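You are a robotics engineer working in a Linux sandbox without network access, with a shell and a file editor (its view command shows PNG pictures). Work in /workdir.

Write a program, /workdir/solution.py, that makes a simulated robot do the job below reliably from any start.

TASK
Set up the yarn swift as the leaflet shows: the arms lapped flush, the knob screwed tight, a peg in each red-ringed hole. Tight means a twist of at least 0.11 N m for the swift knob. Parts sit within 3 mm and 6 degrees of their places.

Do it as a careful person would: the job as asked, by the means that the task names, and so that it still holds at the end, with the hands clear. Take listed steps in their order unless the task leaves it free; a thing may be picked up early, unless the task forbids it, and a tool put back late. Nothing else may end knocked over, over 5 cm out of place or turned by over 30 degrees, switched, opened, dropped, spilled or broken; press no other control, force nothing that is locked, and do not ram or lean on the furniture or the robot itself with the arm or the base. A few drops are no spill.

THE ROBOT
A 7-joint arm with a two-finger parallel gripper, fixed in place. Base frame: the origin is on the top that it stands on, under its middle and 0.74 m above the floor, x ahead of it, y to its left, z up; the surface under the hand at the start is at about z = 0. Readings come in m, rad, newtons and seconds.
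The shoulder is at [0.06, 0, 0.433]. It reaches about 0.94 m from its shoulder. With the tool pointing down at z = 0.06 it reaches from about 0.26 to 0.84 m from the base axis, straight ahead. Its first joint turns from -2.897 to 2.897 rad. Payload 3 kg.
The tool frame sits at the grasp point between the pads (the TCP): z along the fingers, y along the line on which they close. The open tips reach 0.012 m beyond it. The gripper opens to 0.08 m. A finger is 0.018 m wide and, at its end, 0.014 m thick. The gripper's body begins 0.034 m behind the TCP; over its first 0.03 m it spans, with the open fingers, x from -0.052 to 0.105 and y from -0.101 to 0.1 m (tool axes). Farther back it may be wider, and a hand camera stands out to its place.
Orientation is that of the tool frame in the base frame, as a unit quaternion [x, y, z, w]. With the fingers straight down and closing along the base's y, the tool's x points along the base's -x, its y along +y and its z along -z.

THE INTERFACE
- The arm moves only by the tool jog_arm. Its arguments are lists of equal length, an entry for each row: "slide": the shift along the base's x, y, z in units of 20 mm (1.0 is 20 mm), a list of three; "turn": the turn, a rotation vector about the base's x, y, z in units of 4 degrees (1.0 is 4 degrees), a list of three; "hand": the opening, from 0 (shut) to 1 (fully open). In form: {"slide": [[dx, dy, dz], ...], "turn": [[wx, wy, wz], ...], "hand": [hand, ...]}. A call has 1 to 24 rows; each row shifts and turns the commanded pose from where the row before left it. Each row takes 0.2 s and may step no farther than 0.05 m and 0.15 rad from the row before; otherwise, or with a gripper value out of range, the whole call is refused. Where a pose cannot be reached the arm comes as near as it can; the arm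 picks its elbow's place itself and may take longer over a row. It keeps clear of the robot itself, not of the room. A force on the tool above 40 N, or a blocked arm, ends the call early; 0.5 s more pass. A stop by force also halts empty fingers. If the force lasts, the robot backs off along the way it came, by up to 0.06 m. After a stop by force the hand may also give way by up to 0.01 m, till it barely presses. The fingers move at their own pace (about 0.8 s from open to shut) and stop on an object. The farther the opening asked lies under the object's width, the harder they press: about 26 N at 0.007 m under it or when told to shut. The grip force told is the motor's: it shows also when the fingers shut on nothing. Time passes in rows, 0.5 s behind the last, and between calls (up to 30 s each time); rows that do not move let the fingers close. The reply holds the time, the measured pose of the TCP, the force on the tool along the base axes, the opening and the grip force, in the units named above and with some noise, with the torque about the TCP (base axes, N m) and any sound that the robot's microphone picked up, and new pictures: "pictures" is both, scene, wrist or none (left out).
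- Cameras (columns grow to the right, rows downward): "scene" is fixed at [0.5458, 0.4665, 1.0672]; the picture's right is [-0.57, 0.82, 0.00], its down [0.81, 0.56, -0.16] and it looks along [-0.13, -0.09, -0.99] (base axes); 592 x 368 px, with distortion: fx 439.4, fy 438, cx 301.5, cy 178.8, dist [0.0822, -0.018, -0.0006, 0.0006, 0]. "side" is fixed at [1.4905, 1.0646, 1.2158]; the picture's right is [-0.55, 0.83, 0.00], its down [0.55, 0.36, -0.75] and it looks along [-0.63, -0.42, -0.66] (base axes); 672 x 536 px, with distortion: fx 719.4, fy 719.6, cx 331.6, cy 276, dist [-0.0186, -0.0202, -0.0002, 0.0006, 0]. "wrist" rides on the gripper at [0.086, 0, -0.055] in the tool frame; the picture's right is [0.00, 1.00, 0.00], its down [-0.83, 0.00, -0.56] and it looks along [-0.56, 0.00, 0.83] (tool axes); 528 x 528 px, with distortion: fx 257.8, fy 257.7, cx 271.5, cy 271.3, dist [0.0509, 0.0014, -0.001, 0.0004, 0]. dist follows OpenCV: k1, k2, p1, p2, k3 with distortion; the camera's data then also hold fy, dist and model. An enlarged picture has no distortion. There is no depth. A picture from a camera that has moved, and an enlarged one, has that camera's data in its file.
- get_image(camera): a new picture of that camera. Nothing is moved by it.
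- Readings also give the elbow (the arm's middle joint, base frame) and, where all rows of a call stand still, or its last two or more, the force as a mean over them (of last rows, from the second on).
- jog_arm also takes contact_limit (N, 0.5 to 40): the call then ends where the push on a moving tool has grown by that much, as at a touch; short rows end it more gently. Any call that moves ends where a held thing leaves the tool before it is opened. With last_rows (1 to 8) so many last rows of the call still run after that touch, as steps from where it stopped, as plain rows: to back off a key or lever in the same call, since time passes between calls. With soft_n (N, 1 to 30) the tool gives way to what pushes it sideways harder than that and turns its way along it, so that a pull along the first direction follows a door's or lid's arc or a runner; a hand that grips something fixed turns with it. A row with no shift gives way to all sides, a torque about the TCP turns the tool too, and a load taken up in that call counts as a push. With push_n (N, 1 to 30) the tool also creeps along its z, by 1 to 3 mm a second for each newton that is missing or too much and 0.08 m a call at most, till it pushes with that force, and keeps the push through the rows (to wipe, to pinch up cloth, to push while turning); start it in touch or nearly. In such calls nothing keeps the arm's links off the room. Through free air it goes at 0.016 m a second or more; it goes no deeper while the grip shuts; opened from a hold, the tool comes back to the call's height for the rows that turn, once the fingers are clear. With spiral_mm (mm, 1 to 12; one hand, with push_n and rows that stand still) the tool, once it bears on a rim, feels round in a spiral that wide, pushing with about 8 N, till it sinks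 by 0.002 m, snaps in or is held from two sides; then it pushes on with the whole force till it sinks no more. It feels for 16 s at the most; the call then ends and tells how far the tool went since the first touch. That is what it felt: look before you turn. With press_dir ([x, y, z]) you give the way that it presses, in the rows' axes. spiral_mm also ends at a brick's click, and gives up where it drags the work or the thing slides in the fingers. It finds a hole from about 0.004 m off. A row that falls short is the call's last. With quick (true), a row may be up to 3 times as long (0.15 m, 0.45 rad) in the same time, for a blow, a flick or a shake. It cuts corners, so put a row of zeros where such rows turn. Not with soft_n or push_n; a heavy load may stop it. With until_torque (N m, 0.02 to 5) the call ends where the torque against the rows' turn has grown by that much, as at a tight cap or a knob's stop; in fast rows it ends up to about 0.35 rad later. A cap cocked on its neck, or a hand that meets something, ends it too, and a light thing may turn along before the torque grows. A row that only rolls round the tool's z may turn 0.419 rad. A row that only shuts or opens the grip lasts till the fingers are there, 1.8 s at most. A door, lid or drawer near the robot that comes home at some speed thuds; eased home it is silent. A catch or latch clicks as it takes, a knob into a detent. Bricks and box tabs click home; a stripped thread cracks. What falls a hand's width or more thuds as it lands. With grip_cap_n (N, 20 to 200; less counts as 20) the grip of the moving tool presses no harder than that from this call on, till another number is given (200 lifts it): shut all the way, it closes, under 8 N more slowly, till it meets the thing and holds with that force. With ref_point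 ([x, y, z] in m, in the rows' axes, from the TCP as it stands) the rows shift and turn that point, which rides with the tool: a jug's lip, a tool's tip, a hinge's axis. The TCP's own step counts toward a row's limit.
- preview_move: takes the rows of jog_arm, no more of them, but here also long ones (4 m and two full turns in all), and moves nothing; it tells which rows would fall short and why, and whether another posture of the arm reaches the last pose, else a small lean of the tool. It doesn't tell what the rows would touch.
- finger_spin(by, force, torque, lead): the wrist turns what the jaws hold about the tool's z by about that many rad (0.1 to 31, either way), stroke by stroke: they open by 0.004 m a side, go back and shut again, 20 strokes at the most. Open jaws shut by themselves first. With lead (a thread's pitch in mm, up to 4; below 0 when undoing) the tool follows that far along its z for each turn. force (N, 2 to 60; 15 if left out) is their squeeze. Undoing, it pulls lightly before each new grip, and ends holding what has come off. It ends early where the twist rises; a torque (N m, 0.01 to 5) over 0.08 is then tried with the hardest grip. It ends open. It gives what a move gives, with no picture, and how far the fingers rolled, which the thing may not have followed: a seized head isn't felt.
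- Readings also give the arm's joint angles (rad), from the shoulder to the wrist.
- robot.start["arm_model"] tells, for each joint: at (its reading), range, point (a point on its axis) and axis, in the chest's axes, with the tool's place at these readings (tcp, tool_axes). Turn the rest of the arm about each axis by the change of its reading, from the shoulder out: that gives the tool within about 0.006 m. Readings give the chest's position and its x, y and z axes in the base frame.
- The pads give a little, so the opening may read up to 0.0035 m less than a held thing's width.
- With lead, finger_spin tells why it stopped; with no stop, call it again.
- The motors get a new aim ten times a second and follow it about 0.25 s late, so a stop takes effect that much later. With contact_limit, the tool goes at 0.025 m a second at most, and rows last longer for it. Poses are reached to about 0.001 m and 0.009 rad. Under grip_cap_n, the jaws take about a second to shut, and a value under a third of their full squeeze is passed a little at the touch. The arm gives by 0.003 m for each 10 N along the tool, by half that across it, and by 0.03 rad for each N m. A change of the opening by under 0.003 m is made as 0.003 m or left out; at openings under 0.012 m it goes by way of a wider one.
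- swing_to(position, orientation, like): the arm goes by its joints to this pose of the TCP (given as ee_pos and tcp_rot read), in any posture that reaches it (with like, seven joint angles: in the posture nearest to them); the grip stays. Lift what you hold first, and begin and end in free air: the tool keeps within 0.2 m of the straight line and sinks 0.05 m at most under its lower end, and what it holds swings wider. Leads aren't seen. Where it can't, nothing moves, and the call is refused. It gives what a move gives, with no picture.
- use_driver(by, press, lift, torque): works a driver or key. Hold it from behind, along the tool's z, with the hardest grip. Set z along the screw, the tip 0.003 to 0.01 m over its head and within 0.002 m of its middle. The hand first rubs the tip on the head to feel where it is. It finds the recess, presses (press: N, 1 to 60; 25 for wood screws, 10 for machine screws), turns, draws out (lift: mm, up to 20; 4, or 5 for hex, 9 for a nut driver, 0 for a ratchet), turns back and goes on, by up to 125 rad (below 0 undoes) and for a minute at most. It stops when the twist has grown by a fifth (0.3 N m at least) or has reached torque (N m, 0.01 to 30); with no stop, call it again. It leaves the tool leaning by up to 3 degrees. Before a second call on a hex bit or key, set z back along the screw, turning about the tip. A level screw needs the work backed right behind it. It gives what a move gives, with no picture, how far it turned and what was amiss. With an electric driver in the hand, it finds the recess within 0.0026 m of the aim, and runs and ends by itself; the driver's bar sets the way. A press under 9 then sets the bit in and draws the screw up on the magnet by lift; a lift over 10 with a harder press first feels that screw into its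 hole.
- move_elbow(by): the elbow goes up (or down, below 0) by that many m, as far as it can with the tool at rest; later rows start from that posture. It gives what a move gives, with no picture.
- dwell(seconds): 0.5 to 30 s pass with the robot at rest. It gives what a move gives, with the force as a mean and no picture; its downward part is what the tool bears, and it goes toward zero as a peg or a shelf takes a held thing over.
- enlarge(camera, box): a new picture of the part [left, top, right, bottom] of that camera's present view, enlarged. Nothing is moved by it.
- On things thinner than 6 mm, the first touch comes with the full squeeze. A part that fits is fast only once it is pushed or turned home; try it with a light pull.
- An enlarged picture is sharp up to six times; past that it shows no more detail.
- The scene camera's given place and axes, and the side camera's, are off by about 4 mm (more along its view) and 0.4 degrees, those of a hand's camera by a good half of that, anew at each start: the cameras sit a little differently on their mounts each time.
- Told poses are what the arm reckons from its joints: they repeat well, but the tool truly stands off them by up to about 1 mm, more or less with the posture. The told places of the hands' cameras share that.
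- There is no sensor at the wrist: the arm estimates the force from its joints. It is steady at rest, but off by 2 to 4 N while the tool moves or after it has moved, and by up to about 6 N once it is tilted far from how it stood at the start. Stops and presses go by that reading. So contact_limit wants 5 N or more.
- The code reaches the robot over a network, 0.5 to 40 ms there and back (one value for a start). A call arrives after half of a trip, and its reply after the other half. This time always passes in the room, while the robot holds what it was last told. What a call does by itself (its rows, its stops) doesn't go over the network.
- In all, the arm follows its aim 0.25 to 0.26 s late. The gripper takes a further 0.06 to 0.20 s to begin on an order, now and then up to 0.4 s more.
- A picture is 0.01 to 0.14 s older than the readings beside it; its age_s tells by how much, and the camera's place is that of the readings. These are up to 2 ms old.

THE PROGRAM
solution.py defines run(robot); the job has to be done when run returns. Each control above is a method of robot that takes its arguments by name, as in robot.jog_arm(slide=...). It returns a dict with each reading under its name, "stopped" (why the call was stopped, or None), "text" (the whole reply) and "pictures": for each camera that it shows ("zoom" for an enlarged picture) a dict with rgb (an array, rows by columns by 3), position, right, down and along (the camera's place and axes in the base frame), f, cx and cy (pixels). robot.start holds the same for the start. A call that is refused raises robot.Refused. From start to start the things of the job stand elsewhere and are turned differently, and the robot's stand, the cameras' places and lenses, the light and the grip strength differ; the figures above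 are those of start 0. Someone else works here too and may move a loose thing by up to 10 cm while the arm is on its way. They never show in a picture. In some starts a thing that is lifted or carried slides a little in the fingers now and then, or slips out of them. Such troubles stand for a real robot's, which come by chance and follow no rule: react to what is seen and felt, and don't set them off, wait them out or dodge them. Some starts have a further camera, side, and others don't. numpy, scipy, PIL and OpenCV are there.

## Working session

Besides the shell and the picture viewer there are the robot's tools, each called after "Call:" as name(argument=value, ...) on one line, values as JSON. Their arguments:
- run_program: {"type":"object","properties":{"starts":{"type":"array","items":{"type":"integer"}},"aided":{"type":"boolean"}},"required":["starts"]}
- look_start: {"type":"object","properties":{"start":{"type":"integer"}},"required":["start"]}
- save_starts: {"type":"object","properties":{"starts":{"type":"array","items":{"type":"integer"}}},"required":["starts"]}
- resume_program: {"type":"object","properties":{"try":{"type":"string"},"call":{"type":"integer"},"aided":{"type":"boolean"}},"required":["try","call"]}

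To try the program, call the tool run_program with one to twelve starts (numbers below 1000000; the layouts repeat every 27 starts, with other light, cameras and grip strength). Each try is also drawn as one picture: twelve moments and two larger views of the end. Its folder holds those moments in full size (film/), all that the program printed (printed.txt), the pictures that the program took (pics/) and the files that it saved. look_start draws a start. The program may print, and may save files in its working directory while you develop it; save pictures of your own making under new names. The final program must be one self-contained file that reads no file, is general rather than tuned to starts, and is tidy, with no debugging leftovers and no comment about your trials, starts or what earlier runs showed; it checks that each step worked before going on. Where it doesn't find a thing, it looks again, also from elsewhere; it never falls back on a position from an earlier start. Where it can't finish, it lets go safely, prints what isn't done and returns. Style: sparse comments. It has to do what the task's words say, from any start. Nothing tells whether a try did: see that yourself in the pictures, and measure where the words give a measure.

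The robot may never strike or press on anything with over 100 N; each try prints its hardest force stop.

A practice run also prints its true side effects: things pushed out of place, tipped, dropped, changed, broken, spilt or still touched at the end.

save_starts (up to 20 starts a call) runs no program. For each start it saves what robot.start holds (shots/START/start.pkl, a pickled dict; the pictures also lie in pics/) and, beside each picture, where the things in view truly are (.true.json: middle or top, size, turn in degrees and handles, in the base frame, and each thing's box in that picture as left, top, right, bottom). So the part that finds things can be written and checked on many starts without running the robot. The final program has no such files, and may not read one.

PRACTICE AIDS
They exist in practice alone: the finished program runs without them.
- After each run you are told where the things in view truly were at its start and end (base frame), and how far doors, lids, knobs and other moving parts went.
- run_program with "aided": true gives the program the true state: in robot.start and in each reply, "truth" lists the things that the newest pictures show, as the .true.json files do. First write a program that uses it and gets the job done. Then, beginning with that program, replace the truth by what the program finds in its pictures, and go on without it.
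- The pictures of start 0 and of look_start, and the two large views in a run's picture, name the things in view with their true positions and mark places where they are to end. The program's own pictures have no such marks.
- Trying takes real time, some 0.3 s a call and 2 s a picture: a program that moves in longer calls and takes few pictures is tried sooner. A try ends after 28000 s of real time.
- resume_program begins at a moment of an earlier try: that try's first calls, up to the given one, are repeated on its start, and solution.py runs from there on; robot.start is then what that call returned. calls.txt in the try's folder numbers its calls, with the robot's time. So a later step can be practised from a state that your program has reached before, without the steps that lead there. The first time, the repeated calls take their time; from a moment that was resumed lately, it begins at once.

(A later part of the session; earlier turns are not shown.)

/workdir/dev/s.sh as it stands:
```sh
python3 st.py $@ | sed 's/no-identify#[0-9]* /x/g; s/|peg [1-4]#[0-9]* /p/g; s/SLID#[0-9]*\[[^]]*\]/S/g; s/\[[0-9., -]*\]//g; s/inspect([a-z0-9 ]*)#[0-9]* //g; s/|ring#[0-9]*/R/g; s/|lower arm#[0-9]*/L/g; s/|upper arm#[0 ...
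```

Call:
run_program(starts=[112,113,114,115,116,117,118,119,120,121,122,123], aided=true)

```text
start 112: the program ran to its end; ended at 987 s after 566 calls; force stops 0; side effects: none; picture: runs/040_start112/film.png
truly, at the start (base frame, m): swift foot middle [0.359, 0.358, 0.041], turned -89.0 degrees; thrust ring middle [0.347, 0.195, 0.005], turned -3.0 degrees; swift arm middle [0.63, 0.323, 0.009], turned 63.0 degrees; swift arm middle [0.818, 0.332, 0.009], turned -83.0 degrees; yarn peg middle [0.207, 0.3, 0.057], turned -180.0 degrees; yarn peg middle [0.162, 0.3, 0.057], turned -180.0 degrees; yarn peg middle [0.117, 0.3, 0.057], turned -180.0 degrees; yarn peg middle [0.072, 0.3, 0.057], turned -180.0 degrees; swift knob middle [0.406, 0.501, 0.014], turned -88.0 degrees; leaflet middle [0.46, 0.021, 0.133], turned -180.0 degrees
truly, at the end (base frame, m): swift foot middle [0.412, 0.394, 0.041], turned -89.0 degrees; thrust ring middle [0.412, 0.394, 0.045], turned 34.0 degrees; swift arm middle [0.412, 0.394, 0.058], turned 52.0 degrees; swift arm middle [0.412, 0.394, 0.058], turned -38.0 degrees; yarn peg middle [0.327, 0.283, 0.1], turned -127.0 degrees; yarn peg middle [0.497, 0.505, 0.1], turned -158.0 degrees; yarn peg middle [0.523, 0.308, 0.1], turned 97.0 degrees; yarn peg middle [0.301, 0.479, 0.1], turned -108.0 degrees; swift knob middle [0.412, 0.394, 0.082], turned -131.0 degrees

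start 113: the program ran to its end; ended at 697 s after 384 calls; force stops 0; side effects: none; picture: runs/040_start113/film.png
truly, at the start (base frame, m): 
truly, at the end (base frame, m): swift foot middle [0.456, 0.257, 0.041], turned -51.0 degrees; thrust ring middle [0.456, 0.258, 0.045], turned 164.0 degrees; swift arm middle [0.456, 0.257, 0.058], turned -135.0 degrees; swift arm middle [0.456, 0.257, 0.058], turned -45.0 degrees; yarn peg middle [0.356, 0.158, 0.1], turned -135.0 degrees; yarn peg middle [0.556, 0.355, 0.1], turned -165.0 degrees; yarn peg middle [0.555, 0.157, 0.1], turned -87.0 degrees; yarn peg middle [0.357, 0.356, 0.1], turned -154.0 degrees; swift knob middle [0.456, 0.257, 0.082], turned 156.0 degrees; leaflet middle [0.442, 0.025, 0.133], turned 176.0 degrees

start 114: the program ran to its end; ended at 668 s after 371 calls; force stops 0; side effects: none; picture: runs/040_start114/film.png
truly, at the start (base frame, m): swift foot middle [0.564, 0.127, 0.041], turned -172.0 degrees; thrust ring middle [0.735, 0.036, 0.005], turned -151.0 degrees; swift arm middle [0.657, -0.177, 0.009], turned 80.0 degrees; swift arm middle [0.742, -0.364, 0.009], turned -146.0 degrees; yarn peg middle [0.43, 0.065, 0.057], turned 135.0 degrees; yarn peg middle [0.398, 0.097, 0.057], turned 135.0 degrees; yarn peg middle [0.366, 0.129, 0.057], turned 135.0 degrees; yarn peg middle [0.334, 0.161, 0.057], turned 135.0 degrees; swift knob middle [0.504, -0.079, 0.014], turned 176.0 degrees; lantern cane middle [0.308, 0.407, 0.047], turned 135.0 degrees; lantern cane middle [0.281, 0.38, 0.047], turned 135.0 degrees; lantern cane middle [0.254, 0.353, 0.047], turned 135.0 degrees; lantern cane middle [0.227, 0.326, 0.047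], turned 135.0 degrees; lantern cane middle [0.2, 0.299, 0.047], turned 135.0 degrees; lantern cane middle [0.173, 0.272, 0.047], turned 135.0 degrees; lantern ring middle [0.191, 0.474, 0.007], turned 135.0 degrees
truly, at the end (base frame, m): swift foot middle [0.564, 0.127, 0.041], turned -171.0 degrees; thrust ring middle [0.564, 0.127, 0.045], turned -120.0 degrees; swift arm middle [0.563, 0.127, 0.058], turned -127.0 degrees; swift arm middle [0.563, 0.127, 0.058], turned -37.0 degrees; yarn peg middle [0.479, 0.014, 0.1], turned -131.0 degrees; yarn peg middle [0.647, 0.239, 0.1], turned -133.0 degrees; yarn peg middle [0.676, 0.043, 0.1], turned 137.0 degrees; yarn peg middle [0.451, 0.21, 0.1], turned 137.0 degrees; swift knob middle [0.564, 0.127, 0.082], turned -176.0 degrees; lantern cane middle [0.281, 0.38, 0.047], turned 135.0 degrees; lantern cane middle [0.308, 0.407, 0.047], turned 135.0 degrees; lantern cane middle [0.254, 0.353, 0.047], turned 135.0 degrees; lantern cane middle [0.227, 0.326, 0.047], turned 135.0 degrees; lantern cane middle [0.2, 0.299, 0.047], turned 135.0 degrees; lantern cane middle [0.173, 0.272, 0.047], turned 135.0 degrees

start 115: the program ran to its end; ended at 674 s after 367 calls; force stops 0; side effects: none; picture: runs/040_start115/film.png
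truly, at the start (base frame, m): swift foot middle [0.549, 0.216, 0.041], turned -47.0 degrees; thrust ring middle [0.034, 0.403, 0.005], turned -154.0 degrees; swift arm middle [0.525, 0.443, 0.009], turned -166.0 degrees; swift arm middle [0.819, 0.275, 0.009], turned -97.0 degrees; yarn peg middle [0.207, 0.3, 0.057], turned 180.0 degrees; yarn peg middle [0.162, 0.3, 0.057], turned 180.0 degrees; yarn peg middle [0.117, 0.3, 0.057], turned 180.0 degrees; yarn peg middle [0.072, 0.3, 0.057], turned 180.0 degrees; swift knob middle [0.368, 0.282, 0.014], turned -161.0 degrees; leaflet middle [0.432, -0.051, 0.133], turned 178.0 degrees
truly, at the end (base frame, m): swift foot middle [0.549, 0.215, 0.041], turned -46.0 degrees; thrust ring middle [0.548, 0.215, 0.045], turned -163.0 degrees; swift arm middle [0.548, 0.215, 0.058], turned -143.0 degrees; swift arm middle [0.548, 0.215, 0.058], turned -53.0 degrees; yarn peg middle [0.437, 0.131, 0.1], turned 38.0 degrees; yarn peg middle [0.66, 0.299, 0.1], turned -172.0 degrees; yarn peg middle [0.633, 0.103, 0.1], turned -95.0 degrees; yarn peg middle [0.464, 0.327, 0.1], turned -161.0 degrees; swift knob middle [0.549, 0.215, 0.082], turned -152.0 degrees

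start 116: the program ran to its end; ended at 317 s after 223 calls; force stops 0; side effects: none; picture: runs/040_start116/film.png
truly, at the start (base frame, m): swift foot middle [0.414, -0.325, 0.041], turned 50.0 degrees; thrust ring middle [0.222, -0.241, 0.005], turned 48.0 degrees; swift arm middle [0.331, -0.572, 0.009], turned 17.0 degrees; swift arm middle [0.317, -0.696, 0.009], turned 175.0 degrees; yarn peg middle [0.3, -0.107, 0.057], turned 90.0 degrees; yarn peg middle [0.3, -0.062, 0.057], turned 90.0 degrees; yarn peg middle [0.3, -0.017, 0.057], turned 90.0 degrees; yarn peg middle [0.3, 0.028, 0.057], turned 90.0 degrees; swift knob middle [0.252, 0.082, 0.014], turned -42.0 degrees; lantern cane middle [0.455, 0.22, 0.047], turned 90.0 degrees; lantern cane middle [0.417, 0.22, 0.047], turned 90.0 degrees; lantern cane middle [0.379, 0.22, 0.047], turned 90.0 degrees; lantern cane middle [0.341, 0.22, 0.047], turned 90.0 degrees; lantern cane middle [0.303, 0.22, 0.047], turned 90.0 degrees; lantern cane middle [0.265, 0.22, 0.047], turned 90.0 degrees; lantern ring middle [0.42, 0.35, 0.007], turned 90.0 degrees
truly, at the end (base frame, m): swift foot middle [0.414, -0.325, 0.041], turned 50.0 degrees; thrust ring middle [0.413, -0.325, 0.045], turned 37.0 degrees; swift arm middle [0.414, -0.326, 0.058], turned 173.0 degrees; swift arm middle [0.414, -0.326, 0.058], turned -98.0 degrees; yarn peg middle [0.3, -0.107, 0.057], turned 90.0 degrees; yarn peg middle [0.3, -0.062, 0.057], turned 90.0 degrees; yarn peg middle [0.3, -0.017, 0.057], turned 90.0 degrees; yarn peg middle [0.3, 0.028, 0.057], turned 90.0 degrees; swift knob middle [0.247, 0.162, 0.014], turned -48.0 degrees; lantern cane middle [0.303, 0.22, 0.047], turned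 90.0 degrees; lantern cane middle [0.341, 0.22, 0.047], turned 90.0 degrees; lantern cane middle [0.265, 0.22, 0.047], turned 90.0 degrees; lantern cane middle [0.379, 0.22, 0.047], turned 90.0 degrees; lantern cane middle [0.417, 0.22, 0.047], turned 90.0 degrees; lantern cane middle [0.455, 0.22, 0.047], turned 90.0 degrees; knurled nut middle [0.28, 0.31, 0.009], turned 90.0 degrees
Trouble('there is no room to get at the knob')

start 117: the program ran to its end; ended at 649 s after 353 calls; force stops 0; side effects: none; picture: runs/040_start117/film.png
truly, at the start (base frame, m): 
truly, at the end (base frame, m): swift foot middle [0.482, -0.074, 0.041], turned 93.0 degrees; thrust ring middle [0.483, -0.074, 0.045], turned 51.0 degrees; swift arm middle [0.482, -0.074, 0.058], turned -165.0 degrees; swift arm middle [0.482, -0.074, 0.058], turned -75.0 degrees; yarn peg middle [0.347, -0.111, 0.1], turned -180.0 degrees; yarn peg middle [0.617, -0.037, 0.1], turned -171.0 degrees; yarn peg middle [0.519, -0.209, 0.1], turned 100.0 degrees; yarn peg middle [0.445, 0.061, 0.1], turned -140.0 degrees; swift knob middle [0.482, -0.074, 0.082], turned 166.0 degrees

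start 118: the program ran to its end; ended at 780 s after 474 calls; force stops 0; side effects: none; picture: runs/040_start118/film.png
truly, at the start (base frame, m): 
truly, at the end (base frame, m): swift foot middle [0.429, 0.237, 0.041], turned 174.0 degrees; thrust ring middle [0.43, 0.237, 0.045], turned 69.0 degrees; swift arm middle [0.43, 0.237, 0.058], turned 150.0 degrees; swift arm middle [0.43, 0.237, 0.058], turned -120.0 degrees; yarn peg middle [0.551, 0.166, 0.1], turned 151.0 degrees; yarn peg middle [0.308, 0.307, 0.1], turned 150.0 degrees; yarn peg middle [0.499, 0.358, 0.1], turned 61.0 degrees; yarn peg middle [0.36, 0.116, 0.1], turned 90.0 degrees; swift knob middle [0.429, 0.237, 0.082], turned 168.0 degrees

start 119: the program ran to its end; ended at 842 s after 473 calls; force stops 0; side effects: none; picture: runs/040_start119/film.png
truly, at the start (base frame, m): swift foot middle [0.364, -0.175, 0.041], turned 112.0 degrees; thrust ring middle [0.67, 0.014, 0.005], turned 3.0 degrees; swift arm middle [0.144, -0.276, 0.009], turned -38.0 degrees; swift arm middle [0.255, -0.273, 0.009], turned 133.0 degrees; yarn peg middle [0.631, 0.136, 0.057], turned 45.0 degrees; yarn peg middle [0.663, 0.168, 0.057], turned 45.0 degrees; yarn peg middle [0.695, 0.2, 0.057], turned 45.0 degrees; yarn peg middle [0.726, 0.232, 0.057], turned 45.0 degrees; swift knob middle [0.816, 0.115, 0.014], turned 17.0 degrees; leaflet middle [0.333, 0.276, 0.133], turned 54.0 degrees
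truly, at the end (base frame, m): swift foot middle [0.364, -0.174, 0.041], turned 110.0 degrees; thrust ring middle [0.364, -0.174, 0.045], turned 2.0 degrees; swift arm middle [0.364, -0.174, 0.058], turned -47.0 degrees; swift arm middle [0.364, -0.174, 0.058], turned 43.0 degrees; yarn peg middle [0.459, -0.277, 0.1], turned -40.0 degrees; yarn peg middle [0.268, -0.072, 0.1], turned -32.0 degrees; yarn peg middle [0.466, -0.078, 0.1], turned -121.0 degrees; yarn peg middle [0.262, -0.271, 0.1], turned 49.0 degrees; swift knob middle [0.364, -0.174, 0.082], turned 9.0 degrees

start 120: the program ran to its end; ended at 606 s after 336 calls; force stops 0; side effects: none; picture: runs/040_start120/film.png
truly, at the start (base frame, m): swift foot middle [0.597, -0.101, 0.041], turned 39.0 degrees; thrust ring middle [0.472, 0.121, 0.005], turned 31.0 degrees; swift arm middle [0.387, -0.144, 0.009], turned 112.0 degrees; swift arm middle [0.227, -0.277, 0.009], turned 149.0 degrees; yarn peg middle [0.631, 0.136, 0.057], turned 45.0 degrees; yarn peg middle [0.663, 0.168, 0.057], turned 45.0 degrees; yarn peg middle [0.695, 0.2, 0.057], turned 45.0 degrees; yarn peg middle [0.726, 0.232, 0.057], turned 45.0 degrees; swift knob middle [0.776, 0.096, 0.014], turned -151.0 degrees; leaflet middle [0.309, 0.248, 0.133], turned 56.0 degrees
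truly, at the end (base frame, m): swift foot middle [0.596, -0.101, 0.041], turned 39.0 degrees; thrust ring middle [0.597, -0.102, 0.045], turned 21.0 degrees; swift arm middle [0.596, -0.102, 0.058], turned 113.0 degrees; swift arm middle [0.596, -0.102, 0.058], turned -157.0 degrees; yarn peg middle [0.65, -0.231, 0.1], turned 121.0 degrees; yarn peg middle [0.543, 0.027, 0.1], turned 107.0 degrees; yarn peg middle [0.726, -0.048, 0.1], turned 17.0 degrees; yarn peg middle [0.467, -0.156, 0.1], turned 47.0 degrees; swift knob middle [0.596, -0.101, 0.082], turned -158.0 degrees

start 121: the program ran to its end; ended at 700 s after 383 calls; force stops 0; side effects: none; picture: runs/040_start121/film.png
truly, at the start (base frame, m): swift foot middle [0.439, -0.394, 0.041], turned 131.0 degrees; thrust ring middle [0.282, -0.1, 0.005], turned -110.0 degrees; swift arm middle [0.38, -0.657, 0.009], turned -16.0 degrees; swift arm middle [0.273, -0.797, 0.009], turned -176.0 degrees; yarn peg middle [0.35, -0.257, 0.057], turned 90.0 degrees; yarn peg middle [0.35, -0.212, 0.057], turned 90.0 degrees; yarn peg middle [0.35, -0.167, 0.057], turned 90.0 degrees; yarn peg middle [0.35, -0.122, 0.057], turned 90.0 degrees; swift knob middle [0.469, -0.091, 0.014], turned -160.0 degrees; leaflet middle [0.054, -0.455, 0.133], turned 90.0 degrees
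truly, at the end (base frame, m): swift foot middle [0.439, -0.393, 0.041], turned 128.0 degrees; thrust ring middle [0.439, -0.394, 0.045], turned -103.0 degrees; swift arm middle [0.438, -0.393, 0.058], turned -107.0 degrees; swift arm middle [0.438, -0.393, 0.058], turned -16.0 degrees; yarn peg middle [0.398, -0.527, 0.1], turned 73.0 degrees; yarn peg middle [0.478, -0.259, 0.1], turned 74.0 degrees; yarn peg middle [0.573, -0.432, 0.1], turned 163.0 degrees; yarn peg middle [0.304, -0.354, 0.1], turned 95.0 degrees; swift knob middle [0.439, -0.393, 0.082], turned -169.0 degrees; leaflet middle [0.054, -0.455, 0.133], turned 90.0 degrees

start 122: the program ran to its end; ended at 687 s after 384 calls; force stops 0; side effects: none; picture: runs/040_start122/film.png
truly, at the start (base frame, m): swift foot middle [0.268, 0.365, 0.041], turned -158.0 degrees; thrust ring middle [0.409, 0.386, 0.005], turned 68.0 degrees; swift arm middle [0.297, 0.171, 0.009], turned -171.0 degrees; swift arm middle [0.317, 0.042, 0.009], turned -174.0 degrees; yarn peg middle [0.3, 0.593, 0.057], turned 90.0 degrees; yarn peg middle [0.3, 0.638, 0.057], turned 90.0 degrees; yarn peg middle [0.3, 0.683, 0.057], turned 90.0 degrees; yarn peg middle [0.3, 0.728, 0.057], turned 90.0 degrees; swift knob middle [0.411, 0.654, 0.014], turned -90.0 degrees
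truly, at the end (base frame, m): swift foot middle [0.268, 0.364, 0.041], turned -158.0 degrees; thrust ring middle [0.268, 0.365, 0.045], turned 75.0 degrees; swift arm middle [0.268, 0.365, 0.058], turned -134.0 degrees; swift arm middle [0.268, 0.364, 0.058], turned 135.0 degrees; yarn peg middle [0.17, 0.265, 0.1], turned -135.0 degrees; yarn peg middle [0.366, 0.464, 0.1], turned 46.0 degrees; yarn peg middle [0.367, 0.265, 0.1], turned 138.0 degrees; yarn peg middle [0.168, 0.463, 0.1], turned 87.0 degrees; swift knob middle [0.268, 0.364, 0.082], turned -93.0 degrees; leaflet middle [0.033, 0.456, 0.133], turned 89.0 degrees

start 123: the program ran to its end; ended at 690 s after 374 calls; force stops 0; side effects: none; picture: runs/040_start123/film.png
truly, at the start (base frame, m): swift foot middle [0.392, 0.361, 0.041], turned -127.0 degrees; thrust ring middle [0.242, 0.419, 0.005], turned 38.0 degrees; swift arm middle [0.644, 0.345, 0.009], turned 109.0 degrees; swift arm middle [0.803, 0.275, 0.009], turned -77.0 degrees; yarn peg middle [0.207, 0.3, 0.057], turned 180.0 degrees; yarn peg middle [0.162, 0.3, 0.057], turned 180.0 degrees; yarn peg middle [0.117, 0.3, 0.057], turned 180.0 degrees; yarn peg middle [0.072, 0.3, 0.057], turned 180.0 degrees; swift knob middle [0.112, 0.382, 0.014], turned -92.0 degrees; lantern cane middle [-0.12, 0.455, 0.047], turned 180.0 degrees; lantern cane middle [-0.12, 0.417, 0.047], turned 180.0 degrees; lantern cane middle [-0.12, 0.379, 0.047], turned 180.0 degrees; lantern cane middle [-0.12, 0.341, 0.047], turned 180.0 degrees; lantern cane middle [-0.12, 0.303, 0.047], turned 180.0 degrees; lantern cane middle [-0.12, 0.265, 0.047], turned 180.0 degrees
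truly, at the end (base frame, m): swift foot middle [0.392, 0.36, 0.041], turned -127.0 degrees; thrust ring middle [0.392, 0.361, 0.045], turned 33.0 degrees; swift arm middle [0.392, 0.361, 0.058], turned 53.0 degrees; swift arm middle [0.392, 0.36, 0.058], turned -37.0 degrees; yarn peg middle [0.308, 0.249, 0.1], turned -126.0 degrees; yarn peg middle [0.477, 0.472, 0.1], turned -156.0 degrees; yarn peg middle [0.503, 0.275, 0.1], turned 101.0 degrees; yarn peg middle [0.281, 0.445, 0.1], turned -146.0 degrees; swift knob middle [0.392, 0.36, 0.082], turned -126.0 degrees
```

```bash
cd /workdir/dev; ls; wc -l src/*.py; sh s.sh 040 | head -120
```

```text
build.py
c1.py
c2.py
c3.py
d1.py
d2.py
data.py
dbg.py
dims.py
e.txt
e1.py
e2.py
e3.py
e4.py
e5.py
e6.py
e7.py
e8.py
h_held.py
harvest.py
lib0.py
logsheet.py
lr.py
m1.py
m2.py
m3.py
m4.py
m5.py
m6.py
m7.py
m8.py
meas.py
mkres.py
montage.py
p.py
pv.py
q.py
rp.py
s.sh
sheet.py
snap.py
src
src_v1
src_v2
st.py
sub.py
t1.py
t2.py
t3.py
t4.py
t5.py
t6.py
t_held.py
t_spot.py
truth.py
view
vis0.py
x1.py
x_drop.py
x_flip.py
x_hand.py
x_peg.py
   79 src/a_head.py
  138 src/b_parts.py
  229 src/c_view.py
  135 src/d_body.py
  139 src/e_hand.py
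  177 src/f_bench.py
  404 src/g_scout.py
  423 src/h_job.py
 1724 total
040_start112 MOVED(swift foot)#18 find(foot)#43 R DROP#99 find(ring)#102 R K put_down()#179 L U spin_cross()#233 drag(upper arm)#233 S K MOVED(swift knob)#305 DROP#305 find(knob)#308 K spin_cross()#338 put_down()#354 MOVED(swift knob)#363 find(knob)#365 K pppS w pcalls 566
040_start113 R L U find(upper arm)#141 K ppppcalls 384
040_start114 R L no-locate#97 find(lower arm)#98 U K ppppcalls 371
040_start115 R find(ring)#87 L S U K ppppcalls 367
040_start116 R L S U K MOVED(swift knob)#189 no-locate#191 find(knob)#192 spin_cross()#217 drag(knob)#217 Trouble: there is no room to get at the knob Not done: there is no room to get at the knob. Not fitted: knob, peg 1, peg 2, peg 3, peg 4. calls 223
040_start117 find(rack)#10 R L U K ppppS calls 353
040_start118 find(foot)#39 R L U K S S S S S S S S put_down()#288 K ppppcalls 474
040_start119 R L U S K ppS put_down()#274 find(peg 2)#284 pno-locate#323 find(peg 2)#324 S w ppcalls 473
040_start120 R L U K ppppcalls 336
040_start121 R L U spin_cross()#135 drag(upper arm)#135 no-locate#150 find(upper arm)#150 K ppS w ppcalls 383
040_start122 R DROP#62 find(ring)#65 R L S U S K pppS w pcalls 384
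040_start123 R L U spin_cross()#140 drag(upper arm)#140 K ppppcalls 374
```

```bash
cd /workdir/dev; cat src/a_head.py src/b_parts.py src/c_view.py
```

```text
"""Sets up the yarn swift: thrust ring, two lapped arms, knob and four pegs on the foot."""
from contextlib import suppress
from copy import copy
from itertools import product

import cv2
import numpy as np
from scipy.ndimage import maximum_filter1d
from scipy.spatial import Delaunay, cKDTree
from scipy.spatial.transform import Rotation

UP = np.array([0.0, 0.0, 1.0])
FLAT = np.array([1.0, 1.0, 0.0])
SHOULDER = np.array([0.06, 0.0, 0.433])


class Trouble(Exception):
    """A step that could not be done."""


class Mishap(Trouble):
    """A knock, a drop or a move that fell short; the step can be tried again."""


# ---------------------------------------------------------------- geometry

def turn(vector):
    return Rotation.from_rotvec(vector).as_matrix()


def heading(angle):
    return np.array([np.cos(angle), np.sin(angle), 0.0])


def bearing(vector):
    return np.arctan2(vector[..., 1], vector[..., 0])


def wrap(angle, period=2 * np.pi):
    return (angle + period / 2) % period - period / 2


def length(vector):
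    return np.linalg.norm(vector, axis=-1)


def ramp(x, zero, one):
    return np.clip((x - zero) / (one - zero), 0, 1)


class Frame:
    """A rigid placement; calling it carries points into the parent's axes."""

    def __init__(self, p=(0, 0, 0), R=np.eye(3)):
        self.p, self.R = np.array(p, float), np.array(R, float)

    def __call__(self, points):
        return np.asarray(points) @ self.R.T + self.p

    def __matmul__(self, other):
        return Frame(self(other.p), self.R @ other.R)

    def inverse(self):
        return Frame(-self.p @ self.R, self.R.T)


def upright(p, yaw=0.0):
    return Frame(p, turn(UP * yaw))


def lathe(*profile, at=0.0):
    angles = np.arange(48) * np.pi / 24
    return np.array([(at + r * np.cos(a), r * np.sin(a), z) for r, z in profile for a in angles])


def block(xs, ys, zs, pitch=np.inf):
    spans = [np.linspace(a, b, max(2, int(np.ceil(abs(b - a) / pitch)) + 1)) for a, b in (xs, ys, zs)]
    return np.array(list(product(*spans)))


# ---------------------------------------------------------------- the kit

class Shape:
    """Convex pieces, each with its colour: solids make the outline, marks lie on top or under it."""

    def __init__(self, solids, marks=(), under=()):
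        self.solids, self.marks, self.under = list(solids), list(marks), list(under)


class Pattern:
    """Spots that must (1), should (0.5) or must not (-1) show a colour, and the turns to try."""

    def __init__(self, terms, period=0.0, turns=1):
        self.terms, self.yaws = terms, np.arange(turns) * period / turns


def circle(radius, z, at=0.0, every=4):
    return lathe((radius, z), at=at)[::every]


def grid(xs, ys, zs):
    return np.array(list(product(xs, ys, zs)), float)


def arm_marks(notch_up, hub_only):
    marks = [(None, lathe((0.0056, 0.009 if notch_up else 0.018)))]
    if notch_up:
        marks += [(None, block((x, x), (-0.012, 0.012), (0.018, 0.018))) for x in (-NOTCH, NOTCH)]
    if not hub_only:
        marks += [('red', lathe((0.0119, 0.0186), at=x)) for x in (-PEG_RADIUS, PEG_RADIUS)]
        marks += [(None, lathe((0.0043, 0.018), at=x)) for x in (-0.17, -0.11, 0.11, 0.17)]
    return marks


def arm_shape(notch_up, hub_only=False):
    width, face = (-0.0149, 0.0149), 0.009 if notch_up else 0.018
    solids = [('wood', block((-0.19, -NOTCH), width, (0, 0.018), 0.02)),
              ('wood', block((NOTCH, 0.19), width, (0, 0.018), 0.02)),
              ('wood', block((-NOTCH, NOTCH), width, (face - 0.009, face)))]
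    return Shape([] if hub_only else solids, arm_marks(notch_up, hub_only),
                 [(colour, OVERTURNED(points)) for colour, points in arm_marks(not notch_up, hub_only)])


def board(xs, heights):
    """Points on the leaning leaflet, from the middle of its lower edge."""
    return np.array([(x, 0.585 * z, z) for x in xs for z in heights])


PEG_RADIUS, NOTCH, LEAFLET_TOP = 0.14, 0.0154, 0.265
RING_SEAT, ARM_SEAT, CROSS_TOP, KNOB_SEAT, THREAD_START, SPINDLE_TOP = 0.040, 0.049, 0.067, 0.068, 0.0753, 0.082
TENON, RACK_SEAT = 0.015, 0.009
RACK_SLOTS = (-0.0675, -0.0225, 0.0225, 0.0675)
THREAD_PITCH, KNOB_TORQUE = 0.00125, 0.2
OVERTURNED = Frame((0, 0, 0.018), turn([np.pi, 0, 0]))

FOOT = Shape([('wood', lathe((0.0702, 0.0084), (0.0699, 0.018), (0.0674, 0.0208))),
              ('wood', lathe((0.022, 0.03), (0.022, RING_SEAT)))])
RING = Shape([('brass', lathe((0.019, 0), (0.02, 0.001), (0.02, 0.008), (0.019, 0.009)))],
             [(None, lathe((0.0056, 0.009)))])
KNOB = Shape([('red', lathe((0.011, 0.005), (0.017, 0.0078), (0.017, 0.0223), (0.016, 0.0252), (0.0148, 0.0263))),
              ('red', lathe((0.0112, 0), (0.0112, 0.008)))],
             under=[(None, lathe((0.0045, 0)))])
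PEG = Shape([('bluish', lathe((0.008, TENON), (0.008, 0.076))),
             (None, lathe((0.0055, 0.0822), (0.009, 0.0873), (0.009, 0.0926), (0.0081, 0.094), (0.0031, 0.0974))),
             (None, lathe((0.0028, 0), (0.004, 0.001), (0.004, TENON)))])
SEATED_PEG = Shape(PEG.solids[:2])
LEAFLET = Shape([('paper', board((-0.21, 0.21), (0, LEAFLET_TOP)))])

FOOT_PATTERN = Pattern([('dark wood', 1, np.vstack([circle(r, 0.024, every=3) for r in (0.035, 0.05, 0.06)])),
                        ('dark wood', -1, circle(0.08, 0.014, every=2)),
                        ('table', 0.5, circle(0.088, 0.01, every=2))])
RING_PATTERN = Pattern([('brass', 1, circle(0.015, 0.009)), ('brass', -1, circle(0.027, 0.005))])
KNOB_PATTERN = Pattern([('red', 1, circle(0.011, 0.018)), ('red', 1, circle(0.002, 0.018, every=12)),
                        ('red', -1, circle(0.03, 0.014)), ('table', 0.5, circle(0.034, 0.014))])
STRAY_KNOB_PATTERN = Pattern([('red', 1, circle(0.009, 0.018)), ('red', -1, circle(0.03, 0.014))])
STRAY_PEG_PATTERN = Pattern([('blue', 1, grid(np.linspace(-0.036, 0.036, 7), [0], [0.009])),
                             ('blue', -1, grid([-0.03, 0, 0.03], [-0.018, 0.018], [0.009])),
                             ('blue', -0.3, grid([-0.058, 0.058], [0], [0.009]))], np.pi, 48)
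STANDING_PEG_PATTERN = Pattern([('blue', 1, circle(0.003, 0.05)), ('blue', -1, circle(0.04, 0.05))])
STRAY_ARM_PATTERN = Pattern([('wood', 1, grid(np.linspace(-0.182, 0.182, 12), [0], [0.018])),
                             ('dark wood', -1, grid([-0.09, -0.05, 0.05, 0.09], [0], [0.018])),
                             ('wood', -1, grid(np.linspace(-0.18, 0.18, 7), [-0.03, 0.03], [0.012])),
                             ('wood', -0.2, grid([-0.205, 0.205], [0], [0.012]))], np.pi, 120)
ARM_PATTERN = Pattern([('wood', 1, grid([-0.182, -0.09, -0.06, -0.03, 0.03, 0.06, 0.09, 0.182], [-0.008, 0.008], [0.018])),
                       ('dark wood', -1, grid([-0.09, -0.05, 0.05, 0.09], [0], [0.018])),
                       ('reddish', 1, np.vstack([circle(0.008, 0.018, x, 8) for x in (-PEG_RADIUS, PEG_RADIUS)])),
                       ('table', 1, grid(np.linspace(-0.18, 0.18, 7), [-0.028, 0.028], [0.009]))], np.pi, 120)
RACK_PATTERN = Pattern([('blue', 1, grid(RACK_SLOTS, [0], [0.035, 0.055, 0.075, 0.097])),
                        ('table', -1, grid(np.linspace(-0.09, 0.09, 7), [-0.01, 0.01], [0.024]))], np.pi, 60)
LEAFLET_PATTERN = Pattern([('paper', 1, board(np.linspace(-0.195, 0.195, 9), [0.015, 0.07, 0.13, 0.19, 0.25])),
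                           ('bare', -1, board(np.linspace(-0.195, 0.195, 9), [0.015, 0.07, 0.13, 0.19, 0.25])),
                           ('paper', -1, np.vstack([board([-0.23, 0.23], [0.015, 0.07, 0.13, 0.19, 0.25]),
                                                    board(np.linspace(-0.195, 0.195, 5), [0.285])])),
                           ('bare', 1, grid(np.linspace(-0.195, 0.195, 9), [-0.018], [0]))], 2 * np.pi, 120)


class Kind:
    """A part's looks and bulk, and the pitches at which it can lie on the table.

    It is gripped across `width`, at the height `middle`; an arm `offset` from its hub.
    """

    def __init__(self, shape, patterns, bulk, width=0.0, middle=0.0, pitches=(0,), offset=0.0):
        self.shape, self.patterns, self.bulk, self.pitches = shape, patterns, bulk, np.array(pitches)
        self.width, self.middle, self.offset, self.opening = width, UP * middle, offset, width + 0.019
        self.box = np.array([bulk.min(0), bulk.max(0)])
        self.centre, self.radius = self.box.mean(0), np.ptp(self.box, axis=0).max() / 2

    def lay(self, point, axes):
        """The frame in which the part, turned so, rests on a point with its centre above it."""
        lowest = ((self.bulk - self.centre) @ axes[2]).min()
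        return Frame(point - axes @ self.centre - UP * lowest, axes)

    def rests(self, place):
        """The frames in which the part may lie at a place, on the table or on the foot."""
        tips = [(0, pitch, 0) for pitch in self.pitches] + [(roll, 0, 0) for roll in (-np.pi / 2, np.pi / 2) if self.offset]
        yaws = np.arange(3 if self.shape is KNOB else 1) * np.pi / 3
        return [self.lay(place.p + UP * level, turn(UP * yaw) @ place.R @ turn(tip)) for level, yaw, tip in product((0, 0.021), yaws, tips)]


ARM_BULK = block((-0.19, 0.19), (-0.015, 0.015), (0, 0.018), 0.018)
PEG_BULK = lathe((0.004, 0), *[(0.0088, z) for z in (0.015, 0.035, 0.055, 0.075, 0.093)], (0.003, 0.097))[::6]
LEAFLET_BULK = np.vstack([board(np.linspace(-0.21, 0.21, 18), np.linspace(0, LEAFLET_TOP, 12)),
                          block((-0.21, 0.21), (0.193, 0.193), (0, 0.2), 0.05)])
ARMS, PEGS = ('lower arm', 'upper arm'), ('peg 1', 'peg 2', 'peg 3', 'peg 4')
HUBS = {name: arm_shape(name == ARMS[0], hub_only=True) for name in ARMS}
KINDS = {
    'foot': Kind(FOOT, [FOOT_PATTERN], lathe((0.07, 0.02), (0.046, 0.021), (0.022, RING_SEAT), (0.005, 0.06),
                                             (0.005, SPINDLE_TOP))[::2]),
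    'rack': Kind(None, [RACK_PATTERN], block((-0.1, 0.1), (-0.018, 0.018), (0.01, 0.024), 0.015)),
    'ring': Kind(RING, [RING_PATTERN], lathe((0.02, 0), (0.02, 0.009))[::4], 0.04, 0.0045),
    'knob': Kind(KNOB, [KNOB_PATTERN, STRAY_KNOB_PATTERN], lathe((0.011, 0), (0.017, 0.008), (0.017, 0.0265))[::4],
                 0.034, 0.015, (0, np.pi / 2, -np.pi / 2, np.pi)),
    **{name: Kind(arm_shape(name == ARMS[0]), [ARM_PATTERN, STRAY_ARM_PATTERN], ARM_BULK, 0.03, 0.009, (0, np.pi), 0.033)
       for name in ARMS},
    **dict.fromkeys(PEGS, Kind(PEG, [STRAY_PEG_PATTERN, STANDING_PEG_PATTERN], PEG_BULK, 0.016, 0.064, (np.pi / 2, -np.pi / 2))),
}

# ---------------------------------------------------------------- pictures

def chroma(rgb):
    log = np.log(cv2.GaussianBlur(rgb.astype(np.float32), (0, 0), 0.8) + 6)
    return np.dstack([log[..., 0] - log[..., 1], log[..., 1] - log[..., 2], log.mean(2)])


def table_tone(tones):
    """The commonest cool, bright colour among these samples."""
    tones = tones[tones[:, 2] > 3.9]
    bins = np.arange(-0.6, 0.6, 0.02)
    count = cv2.GaussianBlur(np.histogram2d(tones[:, 0], tones[:, 1], bins)[0], (0, 0), 1.5)
    middles = bins[:-1] + 0.01
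    peak = np.unravel_index(np.argmax(count * np.exp(-8 * np.add.outer(middles, middles))), count.shape)
    return np.median(tones[length(tones[:, :2] - middles[list(peak)]) < 0.06], axis=0)


def sample(image, pixels):
    pixels = np.clip(pixels, -9, 9999).astype(np.float32)
    return cv2.remap(image, pixels[..., 0], pixels[..., 1], cv2.INTER_LINEAR)


class View:
    """An undistorted picture with its camera; `seen` is zero where something hides the view."""

    def __init__(self, picture, camera, tone):
        self.camera, self.tone = camera, tone
        self.f = np.array([picture['f'], picture.get('fy', picture['f'])])
        self.c = np.array([picture['cx'], picture['cy']])
        self.rgb = picture['rgb'].astype(np.float32)
        self.seen = np.ones(self.rgb.shape[:2], np.float32)
        if picture.get('dist') is not None:
            lens = np.array([[self.f[0], 0, self.c[0]], [0, self.f[1], self.c[1]], [0, 0, 1]])
            self.rgb, self.seen = (cv2.undistort(image, lens, np.array(picture['dist']))
                                   for image in (self.rgb, self.seen))
        self.whole = cv2.erode(np.float32(self.seen > 0.99), np.ones((5, 5)), borderValue=0)
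        self.seen = self.whole.copy()
        self.colours = {}

    def project(self, points, shift=Frame()):
        local = (self.camera @ shift).inverse()(points)
        return local[..., :2] / np.maximum(local[..., 2:], 1e-3) * self.f + self.c

    def depth(self, points):
        return (points - self.camera.p) @ self.camera.R[:, 2]

    def zoom(self, points):
        """Pixels to the metre at these points."""
        return self.f[0] / max(np.median(self.depth(points)), 0.05)

    def hull(self, points):
        """The corners of the outline of a convex body, in order."""
        points = points[self.depth(points) > 0.012]
        if len(points) < 3:
            return points[:0]
        return points[cv2.convexHull(np.float32(self.project(points)), returnPoints=False)[:, 0]]

    def cover(self, points):
        mask = np.zeros(self.seen.shape, np.float32)
        corners = self.hull(points)
        if len(corners):
            cv2.fillConvexPoly(mask, np.int32(np.round(self.project(corners))), 1.0)
        return mask

    def hide(self, points, rim=4):
        self.seen = self.seen * (1 - cv2.dilate(self.cover(points), np.ones((2 * rim + 1,) * 2)))

    def colour(self, name):
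        """How far each pixel belongs to a material, from 0 to 1."""
        if not self.colours:
            red, yellow, bright = cv2.split(np.float32(chroma(self.rgb) - self.tone))
            strength, hue = np.hypot(red, yellow), np.degrees(np.arctan2(yellow, red))
            warm = ramp(strength, 0.12, 0.24) * ramp(hue, 18, 30) * ramp(hue, 95, 80)
            brass = ramp(yellow, 0.25, 0.4) * ramp(hue, 55, 62) * ramp(hue, 110, 100)
            glint = ramp(yellow, 0.08, 0.16) * ramp(self.rgb[..., :2].min(2), 225, 245)
            self.colours = {
                'table': ramp(strength, 0.16, 0.08) * ramp(bright, -1.3, -1.0),
                'bare': ramp(red, 0.06, 0.03) * ramp(strength, 0.16, 0.1) * ramp(bright, -0.8, -0.5),
                'paper': ramp(red, 0.03, 0.06) * ramp(strength, 0.26, 0.18) * ramp(bright, -0.55, -0.3),
                'wood': warm,
                'dark wood': warm * ramp(red, 0.26, 0.34) * ramp(hue, 58, 52),
                'brass': np.maximum(brass, glint),
                'red': ramp(red - abs(yellow) * 1.5, 0.05, 0.25),
                'reddish': ramp(red - yellow, 0.04, 0.16) * ramp(strength, 0.15, 0.3),
                'blue': ramp(-red - yellow, 0.12, 0.28),
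                'bluish': ramp(-red - yellow - 0.15 * np.clip(bright, -1, 0), 0.04, 0.24),
            }
        return self.colours[name]

    def outline(self, shape, frame):
        """Visible points on the outline of a shape: (colour, points in its axes, outward normals)."""
        bodies = [frame(points) for _, points in shape.solids]
        covers = [self.cover(body) for body in bodies] if len(bodies) > 1 else []
        marks = shape.marks if frame.R[:, 2] @ (self.camera.p - frame.p) > 0 else shape.under
        for k, (colour, points) in enumerate(shape.solids + marks):
            corners = self.hull(frame(points))
            if len(corners) < 2:
                continue
            corners = np.vstack([corners, corners[:1]])
            sides = np.diff(self.project(corners), axis=0)
            run = np.r_[0, np.cumsum(length(sides))]
            spots = np.arange(0.5, run[-1], max(np.clip(run[-1] / 60, 2, 6), run[-1] / 3000))
            side = np.searchsorted(run, spots) - 1
            near = 1 / self.depth(corners)
            share = (spots - run[side]) / (run[side + 1] - run[side])
            share = share * near[side + 1] / (share * near[side + 1] + (1 - share) * near[side])
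            points = corners[side] + share[:, None] * (corners[side + 1] - corners[side])
            normals = sides[side, ::-1] * [1, -1] / length(sides[side])[:, None]
            pixels = self.project(points)[None]
            keep = sample(self.seen, pixels)[0] > 0.99
            if k < len(covers):
                others = np.max(covers[:k] + covers[k + 1:], axis=0)
                keep &= sample(others, pixels + 2.5 * normals)[0] < 0.5
            if keep.any():
                yield colour, frame.inverse()(points[keep]), normals[keep]

    def edges(self, points, normals, colour, reach, shift=Frame()):
        """Along each normal, the edge where the colour ends (any edge, without a colour)."""
        pixels, zoom = self.project(points, shift), self.zoom(points)
        reach, deep = np.clip(reach * zoom, 2, 90), int(max(4, 0.0024 * zoom))
        count = int(2 * reach) + 1
        steps = np.arange(-count - deep - 4, count + deep + 5) / 2
        line = pixels[:, None] + steps[:, None] * normals[:, None]
        across = 1.2 * normals[:, None, ::-1] * [1, -1]
        profile = sum(sample(self.rgb, line + k * across) for k in (-1, 0, 1)) / 3
        jump, slope = (length(np.roll(profile, k, 1) - np.roll(profile, -k, 1))[:, 2:-2] for k in (2, 8))
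        steps, line = steps[2:-2], line[:, 2:-2]
        before, after = np.roll(jump, 1, 1), np.roll(jump, -1, 1)
        floor = np.maximum(3 + 2 * np.percentile(jump, 25), 0.25 * maximum_filter1d(jump, 2 * deep + 1))
        score = (jump >= before) * (jump > after) * (jump > floor) * jump / (jump + 20) * ramp(jump / (slope + 1), 0.3, 0.42)
        score *= (sample(self.seen, line) > 0.99) * (abs(steps) <= count / 2) * np.exp(-0.5 * (steps / reach) ** 2)
        if colour:
            share = cv2.blur(sample(self.colour(colour), line), (5, 1))
            inside = np.roll(maximum_filter1d(share, deep - 1), deep // 2 + 3, 1)
            outside = np.roll(share, -6, 1)
            score *= (inside > 0.3) * (inside - 0.85 * np.minimum(inside, outside))
        best = np.arange(len(pixels)), np.argmax(score, axis=1)
        bend = np.minimum(before[best] - 2 * jump[best] + after[best], -1e-6)
        offset = steps[best[1]] + 0.25 * np.clip((before[best] - after[best]) / bend, -2, 2)
        return pixels + offset[:, None] * normals, score[best] > 0

    def match(self, shape, frame, within=0.0004):
        """The share of a shape's outline that lies on edges, as a mean over its visible pieces."""
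        shares = []
        for colour, points, normals in self.outline(shape, frame):
            points = frame(points)
            found, good = self.edges(points, normals, colour, 2.5 * within)
            if len(points) >= 8:
                shares.append(np.mean(good & (length(found - self.project(points)) < max(1, within * self.zoom(points)))))
        return np.mean(shares) if shares else 0.0


def fit(views, shape, guess, slack, reach, axes=np.eye(3), camera_slack=np.zeros(6)):
    """Lay a shape's outline on the edges in the views.

    slack is how far it may shift and turn along the axes. Returns its frame, the share of the
    outline that lies on edges, and the shift of the camera that explains the views best.
    """
    scale = np.r_[slack, camera_slack]
    free = np.flatnonzero(scale)

    def placed(state):
        d = state * scale
        return (Frame(guess.p + axes @ d[:3], turn(axes @ d[3:6]) @ guess.R),
                Frame(d[6:9], turn(d[9:])))

    def misses(state):
        frame, shift = placed(state)
        return np.concatenate([((view.project(frame(points), shift) - found) * normals).sum(1) / blur
                               for view, points, normals, found, blur in marks])

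    state = np.zeros(12)
    for span in np.geomspace(reach, 0.0005, 7):
        frame, shift = placed(state)
        marks, shown = [], 0
        for view in views:
            for colour, points, normals in view.outline(shape, frame):
                found, good = view.edges(frame(points), normals, colour, span, shift)
                blur = np.hypot(0.35, 1e-4 * view.zoom(frame(points)))
                marks.append((view, points[good], normals[good], found[good], blur))
                shown += len(points)
        if sum(len(mark[1]) for mark in marks) < 12:
            return guess, 0.0, Frame()
        for _ in range(3):
            miss = misses(state)
            slope = np.column_stack([(misses(state + step) - miss) / 1e-3 for step in np.eye(12)[free] * 1e-3])
            weight = min(1, 40 * len(views) / len(miss)) / (1 + (miss / max(1.5, 1.5 * np.median(abs(miss)))) ** 2) ** 2
            state[free] -= np.linalg.solve(slope.T * weight @ slope + np.eye(len(free)),
                                           slope.T @ (weight * miss) + state[free])
    frame, shift = placed(state)
    return frame, np.sum(abs(misses(state)) < 2.5) / shown, shift


def ground_plan(view, image, middle, count, cell, z=0.0):
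    """The image as seen from straight above, on the level z."""
    axis = np.arange(-count, count + 1) * cell
    points = np.stack(np.meshgrid(axis + middle[0], axis + middle[1], [z], indexing='ij'), -1)[:, :, 0]
    return sample(image * view.seen, view.project(points))


def search(view, pattern, middle, half, cell=0.004):
    """The best places for a pattern within a square, as (score, frame), the best first."""
    rim = int(max(length(points[:, :2]).max() for _, _, points in pattern.terms) / cell) + 2
    count = int(half / cell)
    size, layers = 2 * count + 1, {}
    best, best_yaw = np.full((size, size), -9.0), np.zeros((size, size))
    for yaw in pattern.yaws:
        terms = []
        for colour, weight, points in pattern.terms:
            total = np.zeros((size, size), np.float32)
            for x, y, z in upright((0, 0, 0), yaw)(points):
                key = colour, round(z, 4)
                if key not in layers:
                    layers[key] = ground_plan(view, 2 * view.colour(colour) - 1, middle, count + rim, cell, z)
                i, j = rim + round(x / cell), rim + round(y / cell)
                total += layers[key][i:i + size, j:j + size]
            terms.append(total * (weight / len(points)) + 1 - abs(weight))
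        score = 0.7 * np.min(terms, axis=0) + 0.3 * np.mean(terms, axis=0)
        best_yaw[score > best] = yaw
        best = np.maximum(best, score)
    ranking = best + 0.1 * cv2.blur(best, (3, 3))
    places = []
    for _ in range(4):
        i, j = np.unravel_index(np.argmax(ranking), ranking.shape)
        places.append((best[i, j], upright(middle * FLAT + np.array([i - count, j - count, 0]) * cell, best_yaw[i, j])))
        cv2.circle(ranking, (int(j), int(i)), int(max(0.04 / cell, rim / 4)), -9.0, -1)
    return places
```

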